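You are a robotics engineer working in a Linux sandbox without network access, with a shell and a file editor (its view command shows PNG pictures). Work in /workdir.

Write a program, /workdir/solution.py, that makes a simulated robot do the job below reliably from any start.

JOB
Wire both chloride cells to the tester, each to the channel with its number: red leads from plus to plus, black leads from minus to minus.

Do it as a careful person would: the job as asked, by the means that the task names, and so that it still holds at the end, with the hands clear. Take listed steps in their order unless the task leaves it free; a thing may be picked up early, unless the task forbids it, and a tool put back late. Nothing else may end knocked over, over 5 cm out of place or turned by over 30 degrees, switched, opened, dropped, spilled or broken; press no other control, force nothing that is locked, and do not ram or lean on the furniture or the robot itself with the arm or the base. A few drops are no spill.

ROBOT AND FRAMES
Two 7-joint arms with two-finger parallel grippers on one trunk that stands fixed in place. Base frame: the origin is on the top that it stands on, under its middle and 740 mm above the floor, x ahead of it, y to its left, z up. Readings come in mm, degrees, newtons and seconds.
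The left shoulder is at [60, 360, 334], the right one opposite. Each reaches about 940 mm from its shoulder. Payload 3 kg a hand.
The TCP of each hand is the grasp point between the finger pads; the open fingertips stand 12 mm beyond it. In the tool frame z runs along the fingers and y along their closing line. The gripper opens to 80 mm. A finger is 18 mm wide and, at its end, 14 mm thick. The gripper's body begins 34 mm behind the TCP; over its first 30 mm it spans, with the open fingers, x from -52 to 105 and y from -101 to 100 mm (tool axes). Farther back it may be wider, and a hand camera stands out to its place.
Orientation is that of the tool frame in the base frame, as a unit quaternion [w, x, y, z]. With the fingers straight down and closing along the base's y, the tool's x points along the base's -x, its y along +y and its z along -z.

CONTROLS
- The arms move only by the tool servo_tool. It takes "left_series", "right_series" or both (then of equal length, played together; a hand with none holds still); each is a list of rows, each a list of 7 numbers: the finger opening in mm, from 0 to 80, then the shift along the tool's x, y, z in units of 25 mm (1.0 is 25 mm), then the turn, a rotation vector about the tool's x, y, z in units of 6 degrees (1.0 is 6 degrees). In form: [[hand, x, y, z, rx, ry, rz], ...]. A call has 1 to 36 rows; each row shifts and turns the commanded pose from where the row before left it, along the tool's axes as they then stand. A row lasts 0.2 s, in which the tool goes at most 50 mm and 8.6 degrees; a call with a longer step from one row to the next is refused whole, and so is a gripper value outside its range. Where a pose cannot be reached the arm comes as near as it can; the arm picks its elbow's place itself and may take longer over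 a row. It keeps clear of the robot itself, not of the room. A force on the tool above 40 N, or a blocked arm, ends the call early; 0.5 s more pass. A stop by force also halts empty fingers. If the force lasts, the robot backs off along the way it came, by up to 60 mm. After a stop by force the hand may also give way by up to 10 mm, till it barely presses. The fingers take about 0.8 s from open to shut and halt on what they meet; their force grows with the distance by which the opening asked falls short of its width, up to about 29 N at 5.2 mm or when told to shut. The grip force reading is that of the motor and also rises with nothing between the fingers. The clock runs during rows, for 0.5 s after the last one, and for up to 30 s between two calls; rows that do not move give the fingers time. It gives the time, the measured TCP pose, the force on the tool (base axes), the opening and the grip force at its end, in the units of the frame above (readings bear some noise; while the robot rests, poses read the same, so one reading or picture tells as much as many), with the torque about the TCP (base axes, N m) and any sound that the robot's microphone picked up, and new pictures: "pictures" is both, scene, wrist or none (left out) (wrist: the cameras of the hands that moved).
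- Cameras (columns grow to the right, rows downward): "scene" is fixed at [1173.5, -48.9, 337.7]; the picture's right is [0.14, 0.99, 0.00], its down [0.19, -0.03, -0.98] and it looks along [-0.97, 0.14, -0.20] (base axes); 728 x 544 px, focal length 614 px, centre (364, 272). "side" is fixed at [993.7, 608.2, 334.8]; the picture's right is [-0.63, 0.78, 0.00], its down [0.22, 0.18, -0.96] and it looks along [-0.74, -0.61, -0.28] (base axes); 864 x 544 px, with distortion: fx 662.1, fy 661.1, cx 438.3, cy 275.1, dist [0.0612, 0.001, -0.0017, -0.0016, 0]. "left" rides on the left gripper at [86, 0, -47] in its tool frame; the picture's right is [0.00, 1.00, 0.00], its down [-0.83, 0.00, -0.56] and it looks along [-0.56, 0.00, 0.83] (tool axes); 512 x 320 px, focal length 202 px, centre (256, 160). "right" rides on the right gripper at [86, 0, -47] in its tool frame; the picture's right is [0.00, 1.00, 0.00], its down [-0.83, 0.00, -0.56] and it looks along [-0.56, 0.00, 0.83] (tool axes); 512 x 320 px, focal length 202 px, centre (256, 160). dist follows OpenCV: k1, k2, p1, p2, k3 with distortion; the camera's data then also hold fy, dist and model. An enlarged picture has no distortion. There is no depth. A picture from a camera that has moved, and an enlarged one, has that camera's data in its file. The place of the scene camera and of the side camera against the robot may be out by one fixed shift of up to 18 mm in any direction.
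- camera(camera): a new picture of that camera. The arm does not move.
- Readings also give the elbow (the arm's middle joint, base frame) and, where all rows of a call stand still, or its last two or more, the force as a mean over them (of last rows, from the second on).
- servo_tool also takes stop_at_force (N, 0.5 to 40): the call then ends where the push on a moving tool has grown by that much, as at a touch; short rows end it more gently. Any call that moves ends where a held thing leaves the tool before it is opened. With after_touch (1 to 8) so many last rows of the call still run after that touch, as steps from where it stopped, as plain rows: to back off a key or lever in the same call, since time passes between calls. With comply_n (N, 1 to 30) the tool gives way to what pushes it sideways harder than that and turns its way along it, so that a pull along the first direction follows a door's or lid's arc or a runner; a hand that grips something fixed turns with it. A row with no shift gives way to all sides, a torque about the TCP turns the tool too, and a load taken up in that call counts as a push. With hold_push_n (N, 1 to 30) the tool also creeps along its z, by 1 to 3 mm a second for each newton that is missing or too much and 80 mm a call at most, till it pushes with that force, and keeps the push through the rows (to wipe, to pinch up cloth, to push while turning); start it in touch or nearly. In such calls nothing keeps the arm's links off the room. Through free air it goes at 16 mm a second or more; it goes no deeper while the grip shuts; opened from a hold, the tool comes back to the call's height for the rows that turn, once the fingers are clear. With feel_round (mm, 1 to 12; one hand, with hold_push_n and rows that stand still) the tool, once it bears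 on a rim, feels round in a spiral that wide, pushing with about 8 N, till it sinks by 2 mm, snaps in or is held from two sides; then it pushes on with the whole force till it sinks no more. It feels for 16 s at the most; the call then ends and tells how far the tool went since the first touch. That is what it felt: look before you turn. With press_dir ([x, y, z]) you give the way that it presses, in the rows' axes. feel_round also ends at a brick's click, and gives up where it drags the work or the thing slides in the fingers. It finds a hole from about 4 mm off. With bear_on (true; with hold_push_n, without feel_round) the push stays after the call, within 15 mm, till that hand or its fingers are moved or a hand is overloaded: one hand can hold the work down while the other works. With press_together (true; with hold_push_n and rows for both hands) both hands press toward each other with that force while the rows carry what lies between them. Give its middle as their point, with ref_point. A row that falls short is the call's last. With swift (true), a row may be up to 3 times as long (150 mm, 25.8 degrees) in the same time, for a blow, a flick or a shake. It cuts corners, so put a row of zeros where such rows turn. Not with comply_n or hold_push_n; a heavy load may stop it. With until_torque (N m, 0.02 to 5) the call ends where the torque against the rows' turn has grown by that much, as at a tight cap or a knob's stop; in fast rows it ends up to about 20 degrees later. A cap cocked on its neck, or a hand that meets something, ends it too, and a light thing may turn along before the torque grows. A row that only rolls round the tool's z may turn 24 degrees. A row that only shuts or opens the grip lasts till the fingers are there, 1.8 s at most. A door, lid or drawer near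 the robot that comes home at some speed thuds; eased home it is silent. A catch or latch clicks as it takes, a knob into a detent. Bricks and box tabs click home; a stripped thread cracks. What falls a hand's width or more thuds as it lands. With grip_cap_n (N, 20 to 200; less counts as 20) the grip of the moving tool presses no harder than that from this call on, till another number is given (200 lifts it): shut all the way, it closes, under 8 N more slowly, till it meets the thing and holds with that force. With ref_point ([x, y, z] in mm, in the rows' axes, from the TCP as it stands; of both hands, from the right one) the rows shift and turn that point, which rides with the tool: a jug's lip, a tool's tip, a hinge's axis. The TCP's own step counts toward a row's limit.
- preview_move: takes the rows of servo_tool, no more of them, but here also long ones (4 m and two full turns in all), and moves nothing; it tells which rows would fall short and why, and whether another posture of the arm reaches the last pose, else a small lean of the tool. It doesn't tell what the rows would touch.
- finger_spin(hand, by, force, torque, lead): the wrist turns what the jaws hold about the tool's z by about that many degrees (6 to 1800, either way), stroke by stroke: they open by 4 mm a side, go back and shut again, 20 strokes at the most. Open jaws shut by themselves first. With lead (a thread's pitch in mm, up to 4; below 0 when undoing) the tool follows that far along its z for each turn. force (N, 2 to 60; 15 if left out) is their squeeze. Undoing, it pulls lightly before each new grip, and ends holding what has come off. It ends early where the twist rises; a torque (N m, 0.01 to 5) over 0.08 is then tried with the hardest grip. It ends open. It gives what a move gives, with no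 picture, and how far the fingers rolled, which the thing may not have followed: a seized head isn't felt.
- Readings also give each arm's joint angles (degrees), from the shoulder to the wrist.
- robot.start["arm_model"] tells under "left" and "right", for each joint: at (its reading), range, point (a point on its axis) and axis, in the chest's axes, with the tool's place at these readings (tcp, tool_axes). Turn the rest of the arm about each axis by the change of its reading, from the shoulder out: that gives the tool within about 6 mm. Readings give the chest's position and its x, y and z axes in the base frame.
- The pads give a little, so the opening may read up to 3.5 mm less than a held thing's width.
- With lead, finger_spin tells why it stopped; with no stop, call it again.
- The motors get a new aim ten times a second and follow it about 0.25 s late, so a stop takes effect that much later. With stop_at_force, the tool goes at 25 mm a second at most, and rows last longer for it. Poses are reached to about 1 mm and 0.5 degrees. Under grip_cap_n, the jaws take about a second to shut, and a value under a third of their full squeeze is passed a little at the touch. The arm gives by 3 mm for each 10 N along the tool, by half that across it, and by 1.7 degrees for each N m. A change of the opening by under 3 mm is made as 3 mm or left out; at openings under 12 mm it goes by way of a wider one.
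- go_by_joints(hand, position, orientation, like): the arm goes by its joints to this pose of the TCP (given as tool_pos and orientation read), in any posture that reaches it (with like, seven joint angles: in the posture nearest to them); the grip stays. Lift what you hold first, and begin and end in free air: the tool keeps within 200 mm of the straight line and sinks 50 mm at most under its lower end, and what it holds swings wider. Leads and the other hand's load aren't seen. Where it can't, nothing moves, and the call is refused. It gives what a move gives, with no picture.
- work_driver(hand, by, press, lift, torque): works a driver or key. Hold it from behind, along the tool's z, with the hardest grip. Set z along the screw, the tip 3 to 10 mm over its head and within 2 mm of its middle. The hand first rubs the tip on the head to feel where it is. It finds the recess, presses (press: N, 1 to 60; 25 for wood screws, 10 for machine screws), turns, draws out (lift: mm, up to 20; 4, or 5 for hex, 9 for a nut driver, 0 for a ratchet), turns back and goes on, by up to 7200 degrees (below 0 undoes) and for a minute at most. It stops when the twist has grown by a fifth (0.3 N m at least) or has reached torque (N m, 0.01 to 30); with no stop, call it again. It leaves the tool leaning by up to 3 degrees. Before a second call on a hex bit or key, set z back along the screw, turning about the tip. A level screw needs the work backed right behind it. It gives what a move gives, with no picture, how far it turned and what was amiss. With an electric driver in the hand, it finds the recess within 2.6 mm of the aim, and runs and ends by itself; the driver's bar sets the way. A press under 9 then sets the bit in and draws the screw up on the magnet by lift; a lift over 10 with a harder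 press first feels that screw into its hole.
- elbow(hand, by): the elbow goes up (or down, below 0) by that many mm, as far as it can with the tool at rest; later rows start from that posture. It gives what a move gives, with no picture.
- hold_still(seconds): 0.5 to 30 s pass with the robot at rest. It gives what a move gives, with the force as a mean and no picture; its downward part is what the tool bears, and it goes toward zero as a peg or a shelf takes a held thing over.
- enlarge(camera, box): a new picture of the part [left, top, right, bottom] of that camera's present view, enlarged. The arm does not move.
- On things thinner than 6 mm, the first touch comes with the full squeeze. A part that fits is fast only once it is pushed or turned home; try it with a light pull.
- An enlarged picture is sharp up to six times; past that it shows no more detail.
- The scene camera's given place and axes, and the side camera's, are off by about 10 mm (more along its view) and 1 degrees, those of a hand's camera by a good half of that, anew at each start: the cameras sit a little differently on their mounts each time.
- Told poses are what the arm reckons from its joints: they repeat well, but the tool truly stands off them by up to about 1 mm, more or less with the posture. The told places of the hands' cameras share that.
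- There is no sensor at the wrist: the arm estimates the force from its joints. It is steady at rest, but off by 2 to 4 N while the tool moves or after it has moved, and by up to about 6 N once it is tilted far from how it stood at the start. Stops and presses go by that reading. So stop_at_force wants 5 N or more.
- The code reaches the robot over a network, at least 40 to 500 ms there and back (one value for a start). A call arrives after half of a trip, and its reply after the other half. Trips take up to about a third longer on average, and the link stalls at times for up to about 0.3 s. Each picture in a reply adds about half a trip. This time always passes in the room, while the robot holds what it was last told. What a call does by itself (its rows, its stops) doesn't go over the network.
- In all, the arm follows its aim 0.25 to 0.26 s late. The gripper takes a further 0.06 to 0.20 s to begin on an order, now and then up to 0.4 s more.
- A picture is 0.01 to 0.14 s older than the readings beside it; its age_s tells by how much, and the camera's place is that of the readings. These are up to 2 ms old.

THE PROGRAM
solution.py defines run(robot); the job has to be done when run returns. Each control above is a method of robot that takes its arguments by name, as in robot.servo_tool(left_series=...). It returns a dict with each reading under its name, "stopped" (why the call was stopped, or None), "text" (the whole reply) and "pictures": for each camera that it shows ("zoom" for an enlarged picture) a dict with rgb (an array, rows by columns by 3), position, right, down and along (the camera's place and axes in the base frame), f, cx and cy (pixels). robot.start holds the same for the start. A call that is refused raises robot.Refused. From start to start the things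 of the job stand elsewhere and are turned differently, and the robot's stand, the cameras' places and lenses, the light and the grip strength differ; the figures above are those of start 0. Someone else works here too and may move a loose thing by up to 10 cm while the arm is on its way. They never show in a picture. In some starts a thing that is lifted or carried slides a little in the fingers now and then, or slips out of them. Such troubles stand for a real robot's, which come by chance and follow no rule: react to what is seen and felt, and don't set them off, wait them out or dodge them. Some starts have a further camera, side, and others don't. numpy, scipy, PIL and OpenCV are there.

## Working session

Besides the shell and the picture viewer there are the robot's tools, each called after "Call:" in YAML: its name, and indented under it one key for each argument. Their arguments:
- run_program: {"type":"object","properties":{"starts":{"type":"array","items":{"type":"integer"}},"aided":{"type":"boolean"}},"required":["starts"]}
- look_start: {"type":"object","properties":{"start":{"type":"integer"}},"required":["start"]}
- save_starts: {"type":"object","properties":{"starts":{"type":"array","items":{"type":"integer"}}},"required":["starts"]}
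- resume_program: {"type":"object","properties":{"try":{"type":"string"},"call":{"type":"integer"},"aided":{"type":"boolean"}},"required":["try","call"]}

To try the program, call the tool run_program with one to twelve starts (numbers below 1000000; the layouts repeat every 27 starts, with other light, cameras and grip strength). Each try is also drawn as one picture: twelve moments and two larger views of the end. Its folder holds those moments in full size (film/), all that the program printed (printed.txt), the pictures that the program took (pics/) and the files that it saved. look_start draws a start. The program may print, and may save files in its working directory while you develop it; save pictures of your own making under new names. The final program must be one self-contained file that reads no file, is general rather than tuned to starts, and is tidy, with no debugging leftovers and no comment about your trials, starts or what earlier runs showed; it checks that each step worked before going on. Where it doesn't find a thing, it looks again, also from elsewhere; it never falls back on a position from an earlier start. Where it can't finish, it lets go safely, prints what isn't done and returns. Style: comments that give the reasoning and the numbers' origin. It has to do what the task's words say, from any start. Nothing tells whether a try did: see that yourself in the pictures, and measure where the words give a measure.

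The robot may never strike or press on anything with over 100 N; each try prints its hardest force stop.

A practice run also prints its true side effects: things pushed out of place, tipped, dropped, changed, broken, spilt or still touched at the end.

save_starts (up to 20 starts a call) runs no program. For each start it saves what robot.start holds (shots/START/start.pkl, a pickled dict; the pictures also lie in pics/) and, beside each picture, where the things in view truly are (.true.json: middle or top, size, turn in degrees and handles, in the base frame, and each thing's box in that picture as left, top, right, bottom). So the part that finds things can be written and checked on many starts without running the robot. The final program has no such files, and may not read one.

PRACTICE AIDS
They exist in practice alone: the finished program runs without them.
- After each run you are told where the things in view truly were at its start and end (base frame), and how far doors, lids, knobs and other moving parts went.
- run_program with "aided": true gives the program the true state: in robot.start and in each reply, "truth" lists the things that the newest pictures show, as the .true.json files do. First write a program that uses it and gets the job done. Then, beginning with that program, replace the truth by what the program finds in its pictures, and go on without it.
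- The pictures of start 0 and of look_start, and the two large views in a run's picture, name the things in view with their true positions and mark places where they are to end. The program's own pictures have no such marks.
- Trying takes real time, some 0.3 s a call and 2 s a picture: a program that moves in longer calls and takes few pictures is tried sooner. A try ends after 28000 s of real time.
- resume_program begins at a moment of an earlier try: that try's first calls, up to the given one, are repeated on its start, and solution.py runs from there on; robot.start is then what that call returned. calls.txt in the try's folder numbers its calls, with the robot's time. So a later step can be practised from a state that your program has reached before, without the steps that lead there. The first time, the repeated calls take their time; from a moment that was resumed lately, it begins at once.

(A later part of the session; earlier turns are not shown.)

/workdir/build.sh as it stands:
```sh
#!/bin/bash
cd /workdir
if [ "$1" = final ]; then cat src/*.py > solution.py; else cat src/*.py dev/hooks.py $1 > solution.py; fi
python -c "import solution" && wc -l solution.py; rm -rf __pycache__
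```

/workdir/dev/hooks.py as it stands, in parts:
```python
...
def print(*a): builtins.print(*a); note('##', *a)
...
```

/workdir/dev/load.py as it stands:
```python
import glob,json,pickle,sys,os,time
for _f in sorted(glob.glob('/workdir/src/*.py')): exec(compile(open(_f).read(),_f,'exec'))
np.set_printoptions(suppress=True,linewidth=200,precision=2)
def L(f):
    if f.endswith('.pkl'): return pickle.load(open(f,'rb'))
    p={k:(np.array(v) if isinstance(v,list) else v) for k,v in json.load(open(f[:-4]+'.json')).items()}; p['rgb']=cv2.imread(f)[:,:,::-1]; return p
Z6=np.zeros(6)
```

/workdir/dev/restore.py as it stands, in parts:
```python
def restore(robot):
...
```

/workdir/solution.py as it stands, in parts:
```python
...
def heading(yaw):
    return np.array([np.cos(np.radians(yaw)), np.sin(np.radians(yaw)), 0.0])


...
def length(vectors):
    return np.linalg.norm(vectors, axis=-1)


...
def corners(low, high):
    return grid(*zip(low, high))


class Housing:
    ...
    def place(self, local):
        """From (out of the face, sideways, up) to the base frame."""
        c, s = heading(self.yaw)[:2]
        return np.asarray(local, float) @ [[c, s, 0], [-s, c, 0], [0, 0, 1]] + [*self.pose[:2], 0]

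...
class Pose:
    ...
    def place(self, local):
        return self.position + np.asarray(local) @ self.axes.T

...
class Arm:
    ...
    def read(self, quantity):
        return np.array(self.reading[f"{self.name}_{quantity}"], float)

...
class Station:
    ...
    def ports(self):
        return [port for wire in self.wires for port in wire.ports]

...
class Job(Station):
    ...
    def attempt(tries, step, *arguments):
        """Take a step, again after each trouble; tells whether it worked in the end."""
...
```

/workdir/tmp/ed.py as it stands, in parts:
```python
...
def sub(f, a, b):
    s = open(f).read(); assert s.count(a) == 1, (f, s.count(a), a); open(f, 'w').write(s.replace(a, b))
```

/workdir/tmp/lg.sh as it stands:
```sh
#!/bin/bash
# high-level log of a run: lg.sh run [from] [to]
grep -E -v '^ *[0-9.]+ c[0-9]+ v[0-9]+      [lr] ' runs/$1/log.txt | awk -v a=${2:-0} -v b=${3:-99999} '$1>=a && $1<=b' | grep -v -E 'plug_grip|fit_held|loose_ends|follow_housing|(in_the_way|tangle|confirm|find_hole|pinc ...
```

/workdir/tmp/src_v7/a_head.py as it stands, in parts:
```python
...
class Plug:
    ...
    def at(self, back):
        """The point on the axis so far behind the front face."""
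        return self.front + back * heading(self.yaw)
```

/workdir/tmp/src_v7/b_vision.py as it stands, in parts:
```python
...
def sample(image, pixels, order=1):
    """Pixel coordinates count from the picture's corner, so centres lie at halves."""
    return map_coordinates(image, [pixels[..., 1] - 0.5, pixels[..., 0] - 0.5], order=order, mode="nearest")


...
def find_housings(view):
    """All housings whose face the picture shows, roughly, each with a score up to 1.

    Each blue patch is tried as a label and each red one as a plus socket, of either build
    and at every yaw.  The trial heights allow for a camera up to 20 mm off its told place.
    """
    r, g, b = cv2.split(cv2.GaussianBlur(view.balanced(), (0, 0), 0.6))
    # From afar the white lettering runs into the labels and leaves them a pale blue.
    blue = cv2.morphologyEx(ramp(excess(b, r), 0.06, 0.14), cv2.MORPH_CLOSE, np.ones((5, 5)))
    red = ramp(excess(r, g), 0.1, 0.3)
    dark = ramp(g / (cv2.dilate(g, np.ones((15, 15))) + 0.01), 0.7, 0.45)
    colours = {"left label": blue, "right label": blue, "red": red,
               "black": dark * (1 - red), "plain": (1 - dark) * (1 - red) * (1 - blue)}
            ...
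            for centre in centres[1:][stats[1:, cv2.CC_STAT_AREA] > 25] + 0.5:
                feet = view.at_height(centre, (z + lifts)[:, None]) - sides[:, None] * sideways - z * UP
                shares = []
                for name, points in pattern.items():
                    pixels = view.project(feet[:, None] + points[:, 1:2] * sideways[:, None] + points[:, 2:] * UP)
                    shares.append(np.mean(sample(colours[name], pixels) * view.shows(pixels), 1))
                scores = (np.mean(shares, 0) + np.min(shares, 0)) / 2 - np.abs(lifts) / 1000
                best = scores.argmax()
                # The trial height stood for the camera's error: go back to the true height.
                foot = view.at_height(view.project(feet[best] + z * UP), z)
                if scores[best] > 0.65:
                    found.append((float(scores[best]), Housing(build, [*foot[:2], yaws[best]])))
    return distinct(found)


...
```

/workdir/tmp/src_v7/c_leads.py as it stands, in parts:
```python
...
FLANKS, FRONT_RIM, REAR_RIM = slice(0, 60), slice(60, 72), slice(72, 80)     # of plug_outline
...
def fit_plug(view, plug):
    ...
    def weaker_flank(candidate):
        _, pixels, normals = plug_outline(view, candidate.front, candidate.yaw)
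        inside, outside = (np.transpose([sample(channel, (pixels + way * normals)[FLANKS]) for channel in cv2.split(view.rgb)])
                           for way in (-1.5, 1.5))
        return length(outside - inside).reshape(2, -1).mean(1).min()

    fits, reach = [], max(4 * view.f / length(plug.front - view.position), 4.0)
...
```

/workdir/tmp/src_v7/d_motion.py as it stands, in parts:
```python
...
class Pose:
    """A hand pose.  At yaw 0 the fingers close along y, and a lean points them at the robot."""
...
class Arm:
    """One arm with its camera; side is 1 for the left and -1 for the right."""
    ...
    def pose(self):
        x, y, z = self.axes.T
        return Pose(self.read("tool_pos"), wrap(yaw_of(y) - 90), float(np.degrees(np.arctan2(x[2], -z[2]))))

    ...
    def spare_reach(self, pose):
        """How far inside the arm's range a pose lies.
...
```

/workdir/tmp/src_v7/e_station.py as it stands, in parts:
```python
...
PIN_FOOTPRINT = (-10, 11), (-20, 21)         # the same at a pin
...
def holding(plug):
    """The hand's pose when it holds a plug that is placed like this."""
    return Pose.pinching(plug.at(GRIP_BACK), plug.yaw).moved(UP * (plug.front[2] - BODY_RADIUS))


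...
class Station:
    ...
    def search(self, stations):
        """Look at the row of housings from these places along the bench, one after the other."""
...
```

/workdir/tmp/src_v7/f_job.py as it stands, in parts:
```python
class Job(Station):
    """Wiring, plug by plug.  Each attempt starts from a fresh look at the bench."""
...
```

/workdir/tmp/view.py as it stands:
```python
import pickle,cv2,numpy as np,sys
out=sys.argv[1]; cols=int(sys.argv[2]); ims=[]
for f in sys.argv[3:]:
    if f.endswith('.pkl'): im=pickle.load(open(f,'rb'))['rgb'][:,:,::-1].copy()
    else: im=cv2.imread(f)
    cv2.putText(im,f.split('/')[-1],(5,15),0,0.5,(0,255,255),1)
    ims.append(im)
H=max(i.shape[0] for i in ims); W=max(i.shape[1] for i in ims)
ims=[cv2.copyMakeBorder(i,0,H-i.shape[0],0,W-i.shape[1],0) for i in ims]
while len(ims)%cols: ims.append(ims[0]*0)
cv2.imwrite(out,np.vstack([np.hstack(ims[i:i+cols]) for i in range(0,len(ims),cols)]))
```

```bash
cd /workdir; cat > tmp/p1.py <<'EOF'
exec(open('/workdir/tmp/ed.py').read())
B='/workdir/src/b_vision.py'; C='/workdir/src/c_leads.py'
sub(B,'The trial heights allow for a camera up to 20 mm off its told place.','Varying its height allows for a camera up to 20 mm off its told place.')
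sub(B,'# The trial height stood for','# The varied height stood for')
sub(C,'''        inside, outside = (np.transpose([sample(channel, (pixels + way * normals)[FLANKS]) for channel in cv2.split(view.rgb)])
                           for way in (-1.5, 1.5))
        return length(outside - inside).reshape(2, -1).mean(1).min()
''','''        steps = [sample(channel, pixels + 1.5 * normals) - sample(channel, pixels - 1.5 * normals)
                 for channel in cv2.split(view.rgb)]
        return length(np.transpose(steps)[FLANKS]).reshape(2, -1).mean(1).min()
''')
EOF
python tmp/p1.py; ./build.sh final; awk 'length>123 {print FNR": "$0}' solution.py; cat > tmp/x1.py <<'EOF'


def run(robot):
    job = restore(robot)
    wire = next(w for w in job.wires if w.ports[0].name == "cell 1 plus")
    job.attempt(1, job.reel_in, wire)
    job.attempt(4, job.connect, wire)
EOF
cat dev/restore.py tmp/x1.py > tmp/x.py; ./build.sh tmp/x.py
```

```text
1817 solution.py
886:         return [self.pose.place(corners([-12, side * (inner - 4), -34], [12, side * (inner + 30), 15])) for side in (-1, 1)]
1156:         for number, cell, side in zip((1, 2), sorted(cell_twos, key=cell_twos.get), sorted(channel_twos, key=channel_twos.get)):
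1391:                 ways = [(point + aside * heading(yaw + 90), 0, PIN_FOOTPRINT) for aside in (0, -2, 2) if lifting and back == -12]
1915 solution.py
```

Call:
resume_program:
  try: "026_start58"
  call: 124
  aided: true

```text
start 58: the program ran to its end; ended at 341 s after 65 calls; force stops 0; side effects: none; picture: runs/029_start58/film.png
truly, at the start (base frame, mm): black lead middle [568.0, -349.0, 2.0]; black plug middle [451.0, -387.0, 7.0], turned 77.0 degrees; black plug middle [478.0, -266.0, 7.0], turned 77.0 degrees; red lead middle [526.0, -106.0, 3.0]; red plug middle [466.0, -198.0, 7.0], turned 109.0 degrees; red plug middle [394.0, -101.0, 7.0], turned 113.0 degrees; black lead middle [543.0, -116.0, 4.0]; black plug middle [406.0, -133.0, 7.0], turned 72.0 degrees; black plug middle [493.0, -5.0, 7.0], turned 60.0 degrees; red lead middle [515.0, 124.0, 3.0]; red plug middle [397.0, 91.0, 7.0], turned 75.0 degrees; red plug middle [428.0, 211.0, 7.0], turned 75.0 degrees; chloride cell middle [258.0, -397.0, 72.0], turned 105.0 degrees; chloride cell middle [207.0, 120.0, 72.0], turned 84.0 degrees
truly, at the end (base frame, mm): black lead middle [435.0, -327.0, 22.0]; black plug middle [348.0, -428.0, 45.0], turned 102.0 degrees; black plug middle [328.0, -249.0, 45.0], turned 90.0 degrees; red lead middle [427.0, -253.0, 23.0]; red plug middle [327.0, -336.0, 45.0], turned 102.0 degrees; red plug middle [326.0, -187.0, 45.0], turned 91.0 degrees; black lead middle [549.0, -26.0, 3.0]; black plug middle [421.0, -7.0, 7.0], turned 61.0 degrees; black plug middle [483.0, 25.0, 7.0], turned 93.0 degrees; red lead middle [515.0, 124.0, 3.0]; red plug middle [397.0, 91.0, 7.0], turned 75.0 degrees; red plug middle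 [428.0, 211.0, 7.0], turned 75.0 degrees; chloride cell middle [262.0, -398.0, 72.0], turned 102.0 degrees; chloride cell middle [207.0, 120.0, 72.0], turned 84.0 degrees
```

```bash
cd /workdir; tmp/lg.sh 029_start58 0 9999 150 | grep -v -E "choose|line_up"; grep -E "pinch|set_down" runs/029_start58/log.txt | head -8 | cut -c1-150; python tmp/view.py tmp/v.png 2 runs/029_start58/v001*.pkl runs/029_start58/v003*.pkl
```

```text
 235.3 c133 v1 reel_in [Wire(cell 1 plus)] -> None
 241.2 c137 v3 find_lead [Wire(cell 1 plus)] -> [, [Plug(r [369.5 -86. ] -30 s0.97)]]
 241.2 c137 v3 tangle [, Plug(r [369.5 -86. ] -30 s0.97)] -> X(black on top at [ 439.3 -130.5])
 244.9 c139 v4 hover_look [, Plug(r [369.5 -86. ] -30 s0.97)] -> [Plug(r [374.6 -86. ] -31 s1.00), True]
 244.9 c139 v4 tangle [, Plug(r [374.6 -86. ] -31 s1.00)] -> X(black on top at [ 443.2 -130.8])
 247.5 c141 v5 hover_look [, Plug(b [ 391.8 -120.4] -12 s0.91)] -> [Plug(b [ 391.9 -116.8] -15 s1.00), True]
 247.5 c141 v5 tug_grip [, Wire(channel 2 minus), Plug(b [ 391.9 -116.8] -15 s1.00)] -> Grip(Pose([ 413.9 -120.5   14.4] y-45 l20) b26 y-0 p0)
 250.1 c143 v6 hover_look [, Plug(r [374.6 -86. ] -31 s1.00)] -> [Plug(r [374.2 -86.7] -31 s1.00), True]
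 250.1 c143 v6 tug_grip [, Wire(cell 1 plus), Plug(r [374.2 -86.7] -31 s1.00)] -> Grip(Pose([381.7 -91.3  15. ] y-31 l40) b8 y-0 p0)
 260.8 c149 v6 part [, Plug(r [374.6 -86. ] -31 s1.00), Plug(b [ 391.8 -120.4] -12 s0.91)] -> None
 260.8 c149 v6 lift_off [, X(black on top at [ 443.2 -130.8])] -> None
 263.3 c151 v7 find_lead [Wire(cell 1 plus)] -> [, [Plug(r [387.4 -61.5] -42 s0.96)]]
 263.3 c151 v7 tangle [, Plug(r [387.4 -61.5] -42 s0.96)] -> X(black on top at [ 468.3 -144.2])
 266.9 c153 v8 hover_look [, Plug(r [387.4 -61.5] -42 s0.96)] -> [Plug(r [389.7 -60.3] -44 s1.00), True]
 266.9 c153 v8 tangle [, Plug(r [389.7 -60.3] -44 s1.00)] -> X(black on top at [ 469.2 -145.5])
 269.6 c155 v9 hover_look [, Plug(b [ 392.8 -111.4] -24 s0.95)] -> [Plug(b [ 394.8 -113.3] -20 s1.00), True]
 269.6 c155 v9 tug_grip [, Wire(channel 2 minus), Plug(b [ 394.8 -113.3] -20 s1.00)] -> Grip(Pose([ 384.2 -109.4   15. ] y-20 l40) b-12 y-0 p0)
 269.6 c155 v9 free_place [, Wire(channel 2 minus), [389.7 -60.3   6.5], Grip(Pose([ 384.2 -109.4   15. ] y-20 l40) b-12 y-0 p0), ] -> Pose([398.8  -4
 290.4 c162 v9 lift_off [, X(black on top at [ 469.2 -145.5])] -> None
 293.1 c164 v10 find_lead [Wire(cell 1 plus)] -> [, [Plug(r [390.5 -60.4] -48 s0.96)]]
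 296.7 c166 v11 hover_look [, Plug(r [390.5 -60.4] -48 s0.96)] -> [Plug(r [390.  -60.5] -45 s1.00), True]
 220.5 c127 v1      r move<travel<pinch 12 [ 472.5 -274.1   26.3] y47.3 l20.1 w23.9 F [ 0.6 -0.3 -1.7]  
 222.5 c128 v1      r nudge<pinch 8 [ 471.5 -274.5   14.9] y47.2 l20.0 w24.3 F [-1.4  0.5 -0.5] stopped in row 7 (right hand): the force on the tool c
 224.2 c129 v1      r grip<pinch 3 [ 471.4 -274.5   14.8] y47.2 l20.0 w2.7 F [-1.2  0.6 -0.6]  
 224.2 c129 v1 pinch [Pose([ 471.3 -274.4   14.4] y47 l20)] -> None
 230.2 c130 v1      r move<travel<set_down 11 [ 445.5 -255.2   31.9] y82.2 l19.9 w2.7 F [ 0.1  0.5 -1.1]  
 232.4 c131 v1      r nudge<set_down<reel_in 8 [ 460.4 -255.6   16.5] y82.2 l20.1 w2.7 F [-2.3 -1.1  0.3]  
 233.9 c132 v1      r grip<let_go<set_down 3 [ 460.8 -255.4   16.8] y82.2 l20.1 w23.6 F [ 0.3  0.4 -0.8]  
 235.3 c133 v1      r move<let_go<set_down 4 [ 462.5 -241.7   54.1] y82.2 l20.1 w23.6 F [0.7 0.2 0. ]  
```

View /workdir/tmp/v.png

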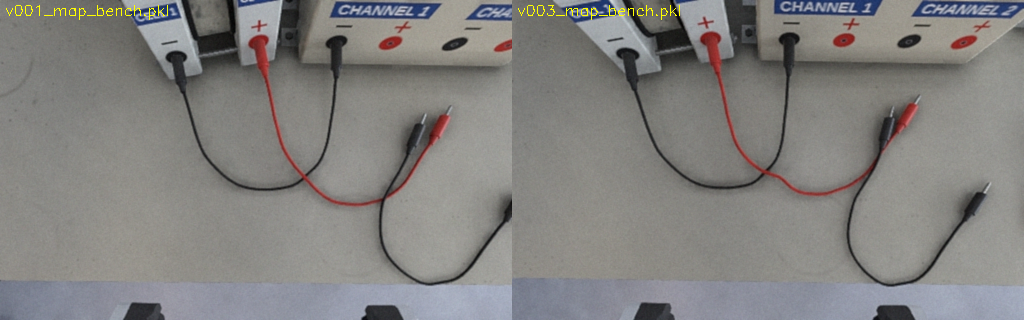

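```bash
cd /workdir; cat > tmp/p1.py <<'EOF'
exec(open('/workdir/tmp/ed.py').read())
D='/workdir/src/d_motion.py'; E='/workdir/src/e_station.py'; F='/workdir/src/f_job.py'
sub(D,'''        return [self.pose.place(corners([-12, side * (inner - 4), -34], [12, side * (inner + 30), 15])) for side in (-1, 1)]
''','''        return [self.pose.place(corners([-12, side * (inner - 4), -34], [12, side * (inner + 30), 15]))
                for side in (-1, 1)]
''')
sub(E,'''        for number, cell, side in zip((1, 2), sorted(cell_twos, key=cell_twos.get), sorted(channel_twos, key=channel_twos.get)):
''','''        cells, sides = (sorted(twos, key=twos.get) for twos in (cell_twos, channel_twos))
        for number, cell, side in zip((1, 2), cells, sides):
''')
sub(F,'''                ways = [(point + aside * heading(yaw + 90), 0, PIN_FOOTPRINT) for aside in (0, -2, 2) if lifting and back == -12]
''','''                ways = [(point + aside * heading(yaw + 90), 0, PIN_FOOTPRINT)
                        for aside in (0, -2, 2) if lifting and back == -12]
''')
EOF
python tmp/p1.py; ./build.sh final; rm -rf tmp/src_v8; cp -r src tmp/src_v8; grep -c -E "open\(|pickle|truth" solution.py; md5sum solution.py
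```

```text
1820 solution.py
0
eb07920e44d576f6d4cd8b20af656887  solution.py
```

Call:
run_program:
  starts: [20,21,22,23,24,25,26]

```text
start 20: the program ran to its end; ended at 612 s after 302 calls; force stops 0; side effects: none; picture: runs/030_start20/film.png
truly, at the start (base frame, mm): black lead middle [509.0, -279.0, 3.0]; black plug middle [445.0, -384.0, 7.0], turned 118.0 degrees; black plug middle [387.0, -274.0, 7.0], turned 118.0 degrees; red lead middle [500.0, -108.0, 3.0]; red plug middle [399.0, -178.0, 7.0], turned 94.0 degrees; red plug middle [390.0, -54.0, 7.0], turned 94.0 degrees; black lead middle [486.0, 107.0, 3.0]; black plug middle [440.0, -6.0, 7.0], turned 127.0 degrees; black plug middle [365.0, 92.0, 7.0], turned 127.0 degrees; red lead middle [448.0, 323.0, 3.0]; red plug middle [361.0, 237.0, 7.0], turned 105.0 degrees; red plug middle [330.0, 357.0, 7.0], turned 105.0 degrees; chloride cell middle [244.0, -324.0, 72.0], turned 87.0 degrees
truly, at the end (base frame, mm): black lead middle [412.0, -267.0, 26.0]; black plug middle [317.0, -375.0, 45.0], turned 87.0 degrees; black plug middle [326.0, -149.0, 45.0], turned 90.0 degrees; red lead middle [420.0, -187.0, 24.0]; red plug middle [322.0, -280.0, 45.0], turned 87.0 degrees; red plug middle [326.0, -87.0, 45.0], turned 90.0 degrees; black lead middle [395.0, 93.0, 22.0]; black plug middle [326.0, -13.0, 45.0], turned 90.0 degrees; black plug middle [279.0, 167.0, 45.0], turned 109.0 degrees; red lead middle [371.0, 176.0, 26.0]; red plug middle [326.0, 49.0, 45.0], turned 90.0 degrees; red plug middle [247.0, 257.0, 45.0], turned 109.0 degrees; chloride cell middle [244.0, -324.0, 72.0], turned 87.0 degrees
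Both cells are wired to their channels.

start 21: the program ran to its end; ended at 629 s after 334 calls; force stops 0; side effects: none; picture: runs/030_start21/film.png
truly, at the start (base frame, mm): black lead middle [489.0, -287.0, 3.0]; black plug middle [407.0, -379.0, 7.0], turned 108.0 degrees; black plug middle [370.0, -261.0, 7.0], turned 108.0 degrees; red lead middle [532.0, -75.0, 4.0]; red plug middle [495.0, -182.0, 7.0], turned 129.0 degrees; red plug middle [413.0, -113.0, 7.0], turned 128.0 degrees; black lead middle [518.0, -79.0, 3.0]; black plug middle [404.0, -141.0, 7.0], turned 92.0 degrees; black plug middle [422.0, -8.0, 7.0], turned 85.0 degrees; red lead middle [497.0, 87.0, 3.0]; red plug middle [376.0, 72.0, 7.0], turned 67.0 degrees; red plug middle [424.0, 186.0, 7.0], turned 67.0 degrees; chloride cell middle [260.0, -423.0, 72.0], turned 106.0 degrees
truly, at the end (base frame, mm): black lead middle [431.0, -341.0, 23.0]; black plug middle [348.0, -454.0, 45.0], turned 102.0 degrees; black plug middle [326.0, -249.0, 45.0], turned 90.0 degrees; red lead middle [427.0, -267.0, 24.0]; red plug middle [329.0, -361.0, 45.0], turned 102.0 degrees; red plug middle [326.0, -187.0, 45.0], turned 90.0 degrees; black lead middle [398.0, -6.0, 24.0]; black plug middle [326.0, -113.0, 45.0], turned 90.0 degrees; black plug middle [284.0, 101.0, 45.0], turned 81.0 degrees; red lead middle [400.0, 70.0, 26.0]; red plug middle [326.0, -51.0, 45.0], turned 90.0 degrees; red plug middle [300.0, 195.0, 45.0], turned 81.0 degrees; chloride cell middle [264.0, -423.0, 72.0], turned 102.0 degrees
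Both cells are wired to their channels.

start 22: the program ran to its end; ended at 3972 s after 1748 calls; force stops 3, the hardest at 40 N; side effects: none; picture: runs/030_start22/film.png
truly, at the start (base frame, mm): black lead middle [458.0, -318.0, 3.0]; black plug middle [335.0, -330.0, 7.0], turned 65.0 degrees; black plug middle [388.0, -218.0, 7.0], turned 65.0 degrees; red lead middle [526.0, -10.0, 3.0]; red plug middle [443.0, -100.0, 7.0], turned 107.0 degrees; red plug middle [407.0, 19.0, 7.0], turned 107.0 degrees; black lead middle [541.0, 177.0, 3.0]; black plug middle [445.0, 97.0, 7.0], turned 98.0 degrees; black plug middle [428.0, 223.0, 7.0], turned 98.0 degrees; red lead middle [589.0, 162.0, 1.0]; red plug middle [471.0, 168.0, 6.0], turned 58.0 degrees; red plug middle [527.0, 268.0, 7.0], turned 58.0 degrees; chloride cell middle [249.0, 325.0, 72.0], turned 79.0 degrees
truly, at the end (base frame, mm): black lead middle [449.0, -129.0, 12.0]; black plug middle [392.0, -263.0, 7.0], turned 107.0 degrees; black plug middle [326.0, -49.0, 45.0], turned 90.0 degrees; red lead middle [382.0, -104.0, 24.0]; red plug middle [263.0, -181.0, 45.0], turned 66.0 degrees; red plug middle [326.0, 13.0, 45.0], turned 90.0 degrees; black lead middle [423.0, 174.0, 23.0]; black plug middle [326.0, 87.0, 45.0], turned 90.0 degrees; black plug middle [323.0, 269.0, 45.0], turned 83.0 degrees; red lead middle [424.0, 250.0, 26.0]; red plug middle [326.0, 149.0, 45.0], turned 90.0 degrees; red plug middle [335.0, 364.0, 45.0], turned 83.0 degrees; chloride cell middle [253.0, 326.0, 72.0], turned 83.0 degrees
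connect: the black lead does not come to lie well
connect: the right hand was stopped: stopped in row 2 (right hand): the held thing left the tool; the commanded pose is now the measured one
connect: the right hand was stopped: stopped in row 2 (right hand): the held thing left the tool; the commanded pose is now the measured one
connect: the right hand was stopped: stopped in row 2 (right hand): the held thing left the tool; the commanded pose is now the measured one
connect: the right hand was stopped: stopped in row 8 (right hand): the held thing left the tool; the commanded pose is now the measured one
connect: the black lead does not come to lie well
connect: the fingers did not get hold of the lead
connect: the fingers did not get hold of the lead
connect: the black lead does not come to lie well
connect: the right hand was stopped: stopped in row 5 (right hand): the held thing left the tool; the commanded pose is now the measured one
connect: the black lead does not come to lie well
connect: the black lead does not come to lie well
connect: the black lead does not come to lie well
connect: the black lead does not come to lie well
connect: the black lead does not come to lie well
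connect: the right hand was stopped: stopped in row 4 (right hand): the held thing left the tool; the commanded pose is now the measured one
connect: the black lead does not come to lie well
connect: the black lead does not come to lie well
connect: the black lead does not come to lie well
connect: the black lead does not come to lie well
Not done: the plug at cell 1 minus

start 23: the program ran to its end; ended at 2282 s after 1156 calls; force stops 0; side effects: none; picture: runs/030_start23/film.png
truly, at the start (base frame, mm): black lead middle [543.0, -405.0, 3.0]; black plug middle [436.0, -466.0, 7.0], turned 89.0 degrees; black plug middle [439.0, -342.0, 7.0], turned 89.0 degrees; red lead middle [549.0, -182.0, 3.0]; red plug middle [471.0, -281.0, 7.0], turned 113.0 degrees; red plug middle [432.0, -165.0, 7.0], turned 116.0 degrees; black lead middle [515.0, -83.0, 5.0]; black plug middle [397.0, -106.0, 7.0], turned 72.0 degrees; black plug middle [429.0, 2.0, 7.0], turned 74.0 degrees; red lead middle [528.0, 25.0, 3.0]; red plug middle [427.0, -44.0, 7.0], turned 91.0 degrees; red plug middle [418.0, 79.0, 7.0], turned 95.0 degrees; chloride cell middle [250.0, -411.0, 72.0], turned 92.0 degrees
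truly, at the end (base frame, mm): black lead middle [420.0, -352.0, 25.0]; black plug middle [326.0, -458.0, 45.0], turned 91.0 degrees; black plug middle [326.0, -249.0, 45.0], turned 90.0 degrees; red lead middle [424.0, -276.0, 25.0]; red plug middle [324.0, -363.0, 45.0], turned 91.0 degrees; red plug middle [326.0, -187.0, 45.0], turned 90.0 degrees; black lead middle [376.0, 17.0, 46.0]; black plug middle [327.0, -113.0, 45.0], turned 90.0 degrees; black plug middle [296.0, 81.0, 45.0], turned 96.0 degrees; red lead middle [394.0, 100.0, 21.0]; red plug middle [417.0, 66.0, 7.0], turned -163.0 degrees; red plug middle [285.0, 175.0, 45.0], turned 96.0 degrees; chloride cell middle [249.0, -412.0, 72.0], turned 91.0 degrees
connect: the right hand was stopped: stopped in row 20 (right hand): the force on the tool changed by as much as was asked; the commanded pose now lies on the row's line, as far along as the tool got
connect: the pin does not find the hole
connect: the pin does not find the hole
connect: the pin does not find the hole
connect: the pin does not find the hole
connect: the pin does not find the hole
connect: the fingers did not get hold of the lead
connect: the fingers did not get hold of the lead
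connect: the fingers did not get hold of the lead
connect: the fingers did not get hold of the lead
connect: the fingers did not get hold of the lead
connect: the fingers did not get hold of the lead
connect: the fingers did not get hold of the lead
connect: the fingers did not get hold of the lead
connect: the fingers did not get hold of the lead
connect: the fingers did not get hold of the lead
connect: the fingers did not get hold of the lead
connect: the fingers did not get hold of the lead
connect: the fingers did not get hold of the lead
connect: the fingers did not get hold of the lead
connect: the right hand was stopped: stopped in row 28 (right hand): the force on the tool changed by as much as was asked; the commanded pose now lies on the row's line, as far along as the tool got
connect: the fingers did not get hold of the lead
connect: the plug is not where it was seen
connect: the fingers did not get hold of the lead
Not done: the plug at channel 2 plus

start 24: the program ran to its end; ended at 503 s after 295 calls; force stops 0; side effects: none; picture: runs/030_start24/film.png
truly, at the start (base frame, mm): black lead middle [496.0, -146.0, 3.0]; black plug middle [446.0, -261.0, 7.0], turned 127.0 degrees; black plug middle [376.0, -159.0, 7.0], turned 127.0 degrees; red lead middle [491.0, -94.0, 4.0]; red plug middle [370.0, -83.0, 7.0], turned 54.0 degrees; red plug middle [440.0, 19.0, 7.0], turned 54.0 degrees; black lead middle [511.0, 94.0, 3.0]; black plug middle [389.0, 93.0, 7.0], turned 60.0 degrees; black plug middle [451.0, 201.0, 7.0], turned 60.0 degrees; red lead middle [571.0, 335.0, 2.0]; red plug middle [473.0, 262.0, 7.0], turned 96.0 degrees; red plug middle [459.0, 385.0, 7.0], turned 96.0 degrees; chloride cell middle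 [270.0, 304.0, 72.0], turned 83.0 degrees
truly, at the end (base frame, mm): black lead middle [402.0, -164.0, 23.0]; black plug middle [296.0, -259.0, 45.0], turned 84.0 degrees; black plug middle [326.0, -49.0, 45.0], turned 90.0 degrees; red lead middle [413.0, -84.0, 24.0]; red plug middle [306.0, -165.0, 45.0], turned 84.0 degrees; red plug middle [326.0, 13.0, 45.0], turned 90.0 degrees; black lead middle [433.0, 161.0, 22.0]; black plug middle [326.0, 87.0, 45.0], turned 90.0 degrees; black plug middle [340.0, 248.0, 45.0], turned 83.0 degrees; red lead middle [436.0, 238.0, 27.0]; red plug middle [326.0, 149.0, 45.0], turned 90.0 degrees; red plug middle [352.0, 342.0, 45.0], turned 83.0 degrees; chloride cell middle [270.0, 304.0, 72.0], turned 83.0 degrees
Both cells are wired to their channels.

start 25: the program ran to its end; ended at 751 s after 345 calls; force stops 0; side effects: none; picture: runs/030_start25/film.png
truly, at the start (base frame, mm): black lead middle [495.0, -44.0, 4.0]; black plug middle [376.0, -67.0, 7.0], turned 72.0 degrees; black plug middle [414.0, 49.0, 6.0], turned 68.0 degrees; red lead middle [472.0, 26.0, 3.0]; red plug middle [362.0, -27.0, 7.0], turned 85.0 degrees; red plug middle [372.0, 96.0, 7.0], turned 85.0 degrees; black lead middle [504.0, 224.0, 3.0]; black plug middle [382.0, 210.0, 7.0], turned 66.0 degrees; black plug middle [433.0, 324.0, 7.0], turned 66.0 degrees; red lead middle [563.0, 348.0, 3.0]; red plug middle [470.0, 268.0, 7.0], turned 100.0 degrees; red plug middle [448.0, 392.0, 7.0], turned 100.0 degrees; chloride cell middle [244.0, 409.0, 72.0], turned 88.0 degrees
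truly, at the end (base frame, mm): black lead middle [390.0, -78.0, 26.0]; black plug middle [284.0, -194.0, 45.0], turned 97.0 degrees; black plug middle [326.0, 51.0, 45.0], turned 90.0 degrees; red lead middle [391.0, 1.0, 24.0]; red plug middle [273.0, -99.0, 45.0], turned 97.0 degrees; red plug middle [326.0, 113.0, 45.0], turned 90.0 degrees; black lead middle [421.0, 274.0, 22.0]; black plug middle [326.0, 187.0, 45.0], turned 90.0 degrees; black plug middle [318.0, 358.0, 45.0], turned 88.0 degrees; red lead middle [419.0, 349.0, 26.0]; red plug middle [326.0, 249.0, 45.0], turned 90.0 degrees; red plug middle [322.0, 453.0, 45.0], turned 88.0 degrees; chloride cell middle [244.0, 409.0, 72.0], turned 88.0 degrees
Both cells are wired to their channels.

start 26: the program ran to its end; ended at 665 s after 351 calls; force stops 0; side effects: none; picture: runs/030_start26/film.png
truly, at the start (base frame, mm): black lead middle [561.0, -352.0, 3.0]; black plug middle [442.0, -382.0, 7.0], turned 74.0 degrees; black plug middle [477.0, -263.0, 7.0], turned 74.0 degrees; red lead middle [492.0, -89.0, 3.0]; red plug middle [405.0, -176.0, 7.0], turned 105.0 degrees; red plug middle [373.0, -56.0, 7.0], turned 105.0 degrees; black lead middle [511.0, 108.0, 3.0]; black plug middle [446.0, 4.0, 7.0], turned 118.0 degrees; black plug middle [388.0, 114.0, 7.0], turned 118.0 degrees; red lead middle [594.0, 197.0, 1.0]; red plug middle [484.0, 141.0, 7.0], turned 88.0 degrees; red plug middle [492.0, 264.0, 6.0], turned 86.0 degrees; chloride cell middle [246.0, -327.0, 72.0], turned 109.0 degrees
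truly, at the end (base frame, mm): black lead middle [428.0, -252.0, 26.0]; black plug middle [340.0, -361.0, 45.0], turned 100.0 degrees; black plug middle [326.0, -149.0, 45.0], turned 90.0 degrees; red lead middle [424.0, -173.0, 22.0]; red plug middle [325.0, -267.0, 45.0], turned 100.0 degrees; red plug middle [326.0, -87.0, 45.0], turned 90.0 degrees; black lead middle [409.0, 84.0, 23.0]; black plug middle [326.0, -13.0, 45.0], turned 90.0 degrees; black plug middle [299.0, 169.0, 45.0], turned 95.0 degrees; red lead middle [399.0, 162.0, 26.0]; red plug middle [326.0, 49.0, 45.0], turned 90.0 degrees; red plug middle [290.0, 263.0, 45.0], turned 94.0 degrees; chloride cell middle [258.0, -326.0, 72.0], turned 100.0 degrees
Both cells are wired to their channels.
```

View /workdir/runs/030_start22/film.png

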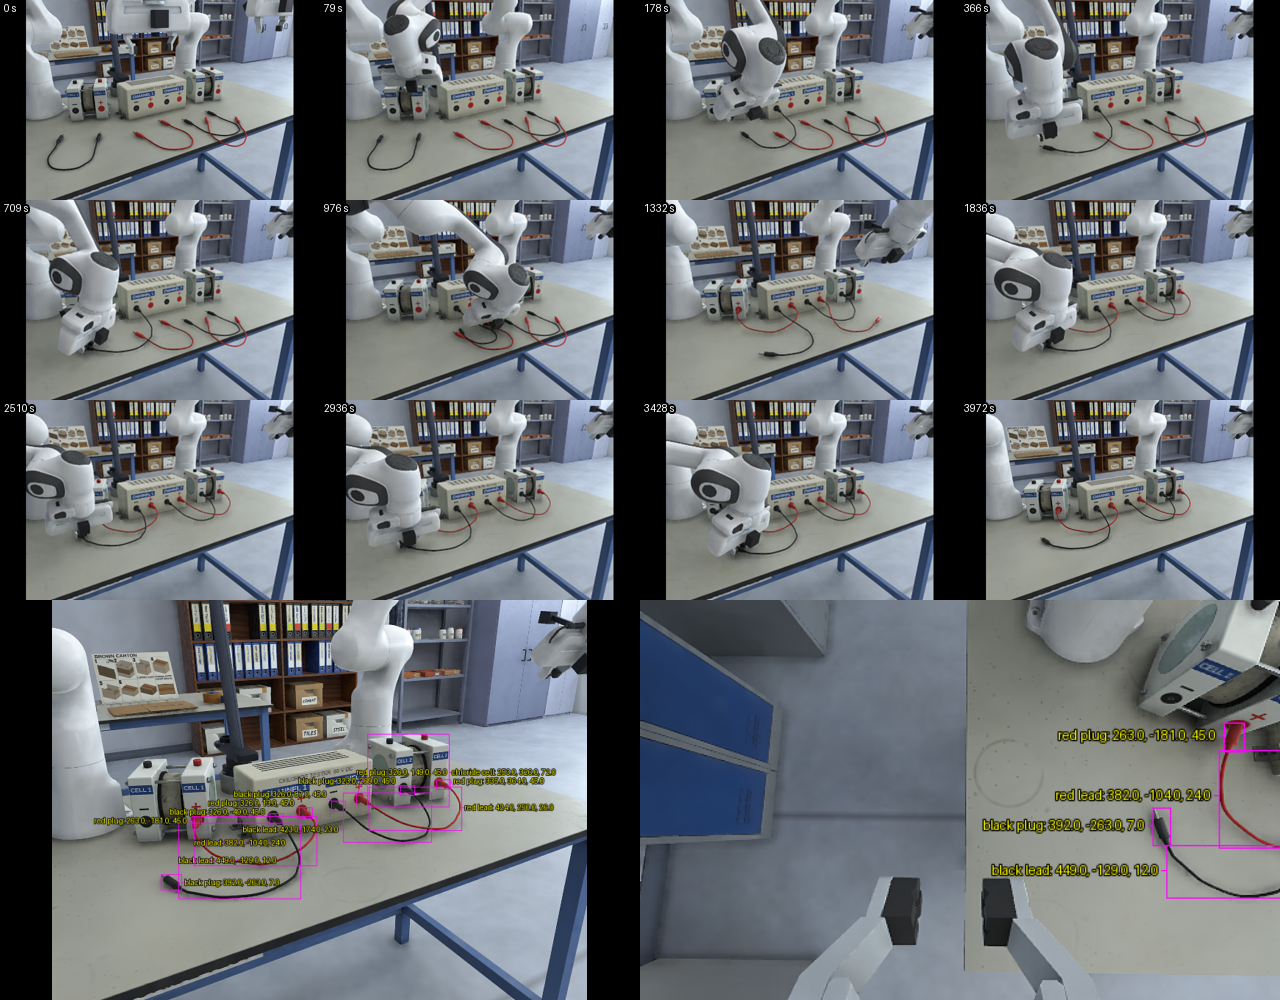

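```bash
cd /workdir; head -5 runs/030_start22/calls.txt | cut -c1-250; ls runs/030_start22/pics | wc -l; ls runs/030_start22/pics | sed -n '1,12p;60,70p'; cat runs/030_start22/pics/$(ls runs/030_start22/pics | grep json | sed -n 30p)
```

```text
1 2.6 s servo_tool
2 6.0 s servo_tool
3 9.7 s servo_tool
4 9.8 s camera
5 12.7 s servo_tool
784
000_left.json
000_left.png
000_right.json
000_right.png
000_scene.json
000_scene.png
000_side.json
000_side.png
005_right.json
005_right.png
008_zoom.json
008_zoom.png
099_zoom.png
1007_zoom.json
1007_zoom.png
1009_zoom.json
1009_zoom.png
1018_zoom.json
1018_zoom.png
101_zoom.json
101_zoom.png
1020_zoom.json
1020_zoom.png
{"position": [366.7, -50.2, 175.6], "right": [0.0022, 1.0, 0.0028], "down": [0.9945, -0.0019, -0.1051], "along": [-0.1051, 0.0031, -0.9945], "f": 602.9, "cx": 269.5, "cy": 248.2, "age_s": 0.041}
```

View /workdir/runs/030_start23/film.png

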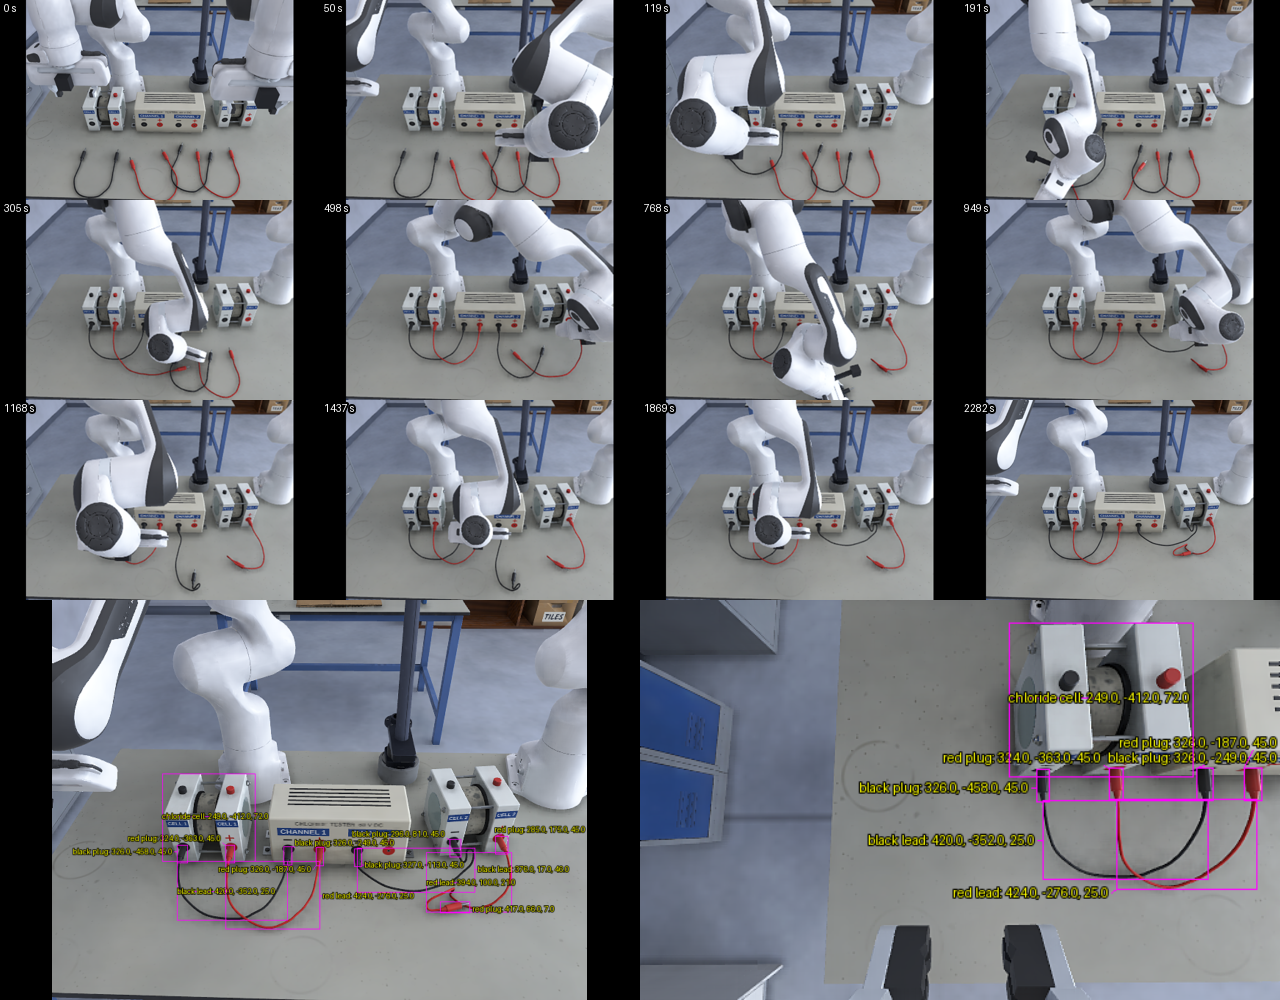

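```bash
cd /workdir; python - <<'EOF'
exec(open('/workdir/dev/load.py').read())
class R: start={}
a=Arm(R,'right',-1)
for f,y in (([214.4,-263.3,45],-24),([240,-190,45],1),([253,-176.5,45],-24)):
    p=Plug('black',np.array(f),y); print([round(a.spare_reach(holding(Plug('black',p.at(g),y))),1) for g in (0,20,60)])
import pickle
s=pickle.load(open('shots/0/start.pkl','rb')); m=s['arm_model']['right']
print(type(m)); print(json.dumps(m,default=lambda o:o.tolist())[:1500])
EOF
```

```text
[np.float64(-20.7), np.float64(-3.7), np.float64(31.2)]
[np.float64(56.3), np.float64(74.1), np.float64(110.4)]
[np.float64(32.1), np.float64(46.7), np.float64(77.4)]
<class 'dict'>
{"at": [21.41, 2.91, 4.78, 115.86, -0.28, 61.25, 26.34], "range": [[-164.0, 164.0], [-99.0, 99.0], [-164.0, 164.0], [6.0, 174.0], [-164.0, 164.0], [-33.0, 179.0], [-209.0, 119.0]], "point": [[60.0, -360.0, 0.0], [60.0, -360.0, 0.0], [74.9, -354.1, 315.6], [148.9, -317.8, 311.5], [486.4, -151.3, 199.1], [486.4, -151.3, 199.1], [565.2, -112.3, 92.1]], "axis": [[0.0, 0.0, 1.0], [-0.365, 0.931, 0.0], [0.0472, 0.0185, 0.9987], [-0.4412, 0.8974, 0.0042], [0.7859, 0.3886, -0.4811], [-0.4433, 0.8964, 0.0], [-0.0001, -0.0001, -1.0]], "slides": [false, false, false, false, false, false, false], "tcp": [565.2, -112.3, -7.9], "tool_axes": [[-1.0, 0.0004, 0.0001], [0.0004, 1.0, -0.0001], [-0.0001, -0.0001, -1.0]]}
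```

```bash
cd /workdir; cat > tmp/maps.py <<'EOF'
import sys,glob,json,cv2,numpy as np,os
run=sys.argv[1]; a,b=int(sys.argv[2]),int(sys.argv[3]); kind=sys.argv[4] if len(sys.argv)>4 else 'map'; cols=int(sys.argv[5]) if len(sys.argv)>5 else 4
T={int(l.split()[0]):l.split()[1] for l in open(f'runs/{run}/calls.txt') if l[0].isdigit()}
ims=[]
for f in sorted(glob.glob(f'runs/{run}/pics/*_zoom.json'),key=lambda f:int(os.path.basename(f).split('_')[0])):
    n=int(os.path.basename(f).split('_')[0]); j=json.load(open(f))
    k='map' if j['position'][2]>300 and j['f']<290 else 'hover' if 300<j['f']<340 and j['position'][2]<300 else 'held' if j['f']>560 else 'other'
    if a<=n<=b and k in kind:
        im=cv2.resize(cv2.imread(f[:-5]+'.png'),(384,240),interpolation=cv2.INTER_AREA); cv2.putText(im,f'{n} y{j["position"][1]:.0f}',(3,14),0,.5,(0,255,255)); ims.append(im)
print(len(ims))
while len(ims)%cols: ims.append(ims[0]*0)
cv2.imwrite('tmp/v.png',np.vstack([np.hstack(ims[i:i+cols]) for i in range(0,len(ims),cols)]))
EOF
python tmp/maps.py 030_start23 150 620 map
```

```text
23
```

View /workdir/tmp/v.png

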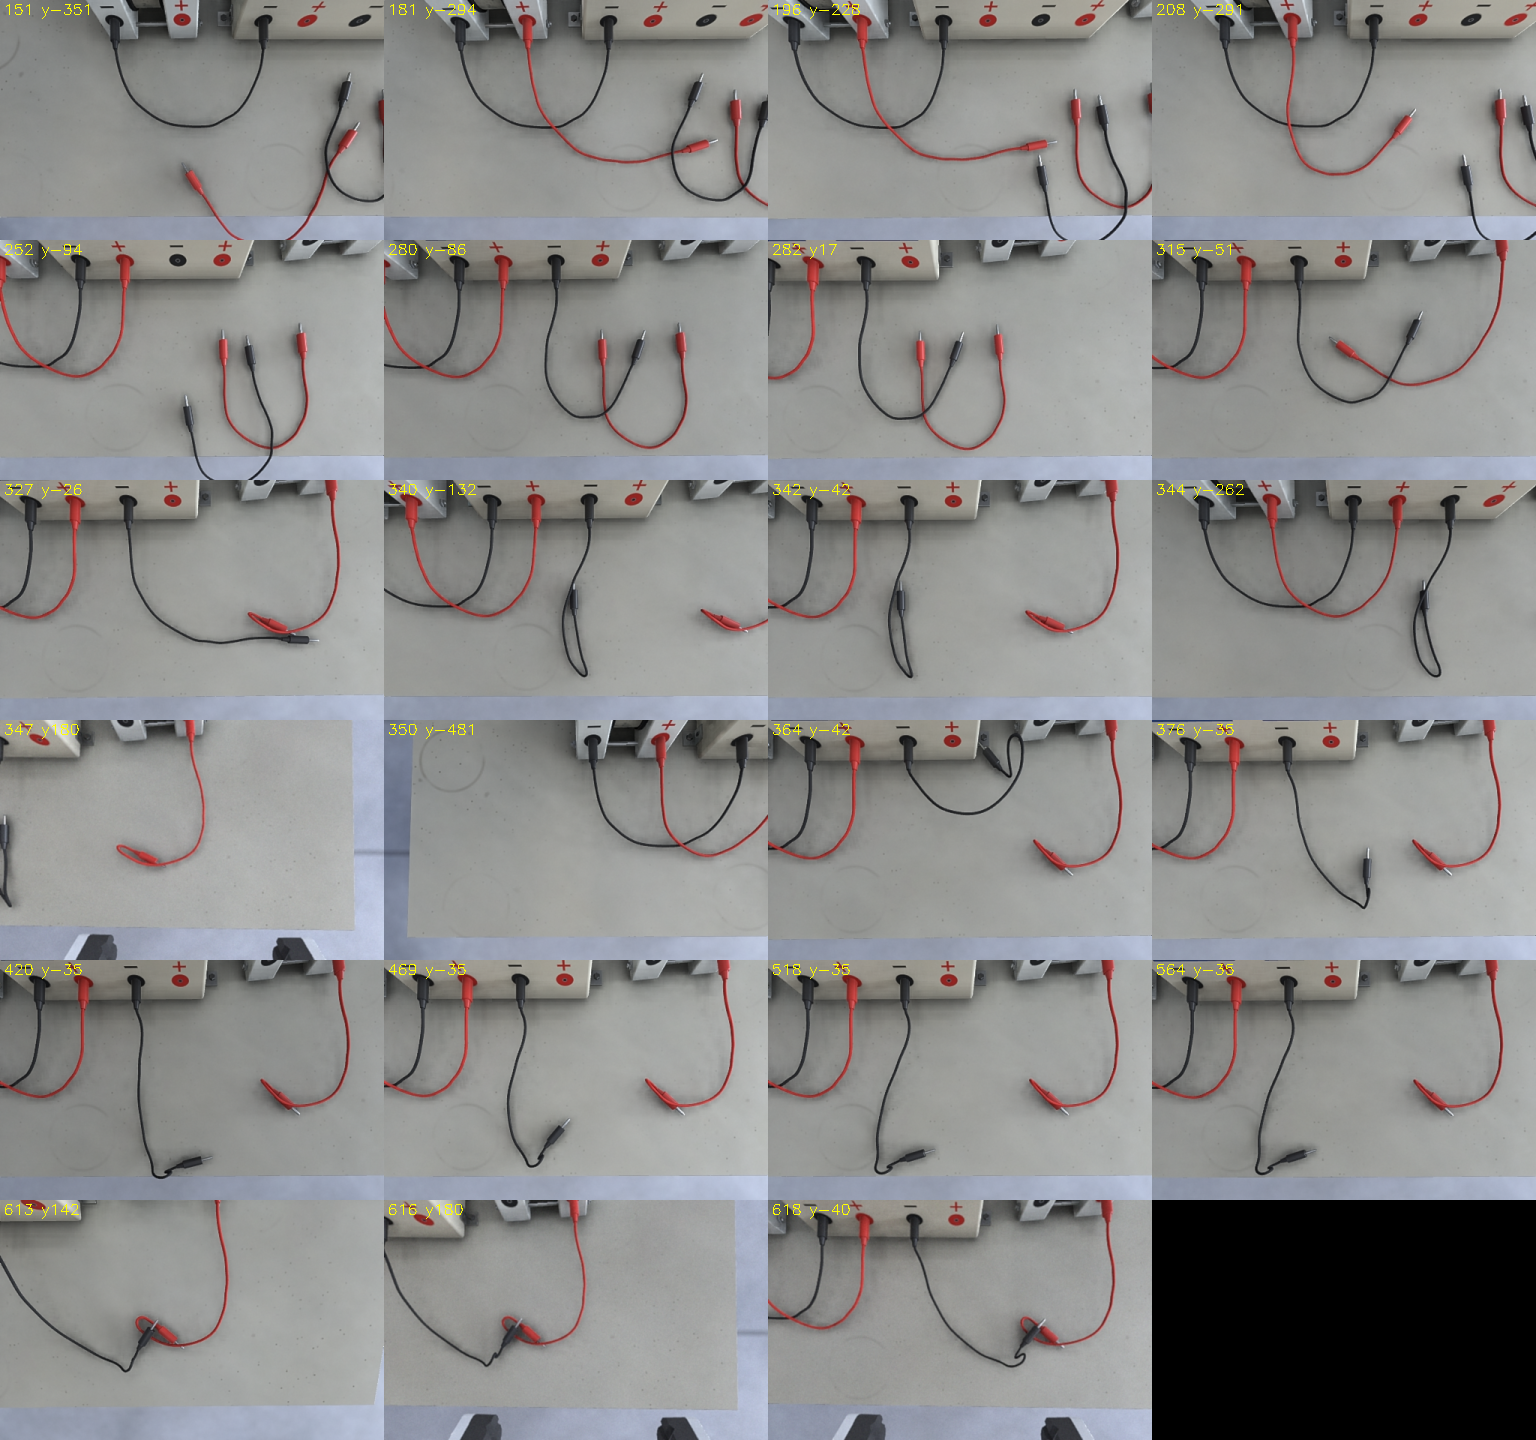

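```bash
cd /workdir; cat > tmp/x.py <<'EOF'


def run(robot):
    job = Job(robot); arm = job.arms[0]
    for k, (y, yaw) in enumerate(itertools.product((-480, -400, -330, -270, -200), (-30, -10, 10, 30))):
        goals = [Pose(np.array([430., y, 74]), yaw)] + [Pose(np.array([x, y, 53.]), yaw) for x in range(340, 100, -10)]
        pose, axes, rows = arm.pose, arm.axes, []
        for g in goals:
            rows.append([24.0, *((g.position - pose.position) @ axes / 25), *Rotation.from_matrix(axes.T @ g.axes).as_rotvec(degrees=True) / 6]); pose, axes = g, g.axes
        r = robot.preview_move(right_series=[[float(v) for v in row] for row in rows])
        import re
        t = r["text"]; m = re.search(r"rows? (\d+)", t)
        n = int(m[1]) if m else None
        g = goals[min(n, len(goals)) - 1] if n else goals[-1]
        builtins.print(y, yaw, g.position[0], round(arm.spare_reach(g)), t[:230 if k else 900].replace("\n", " "))
EOF
./build.sh tmp/x.py
```

```text
1908 solution.py
```

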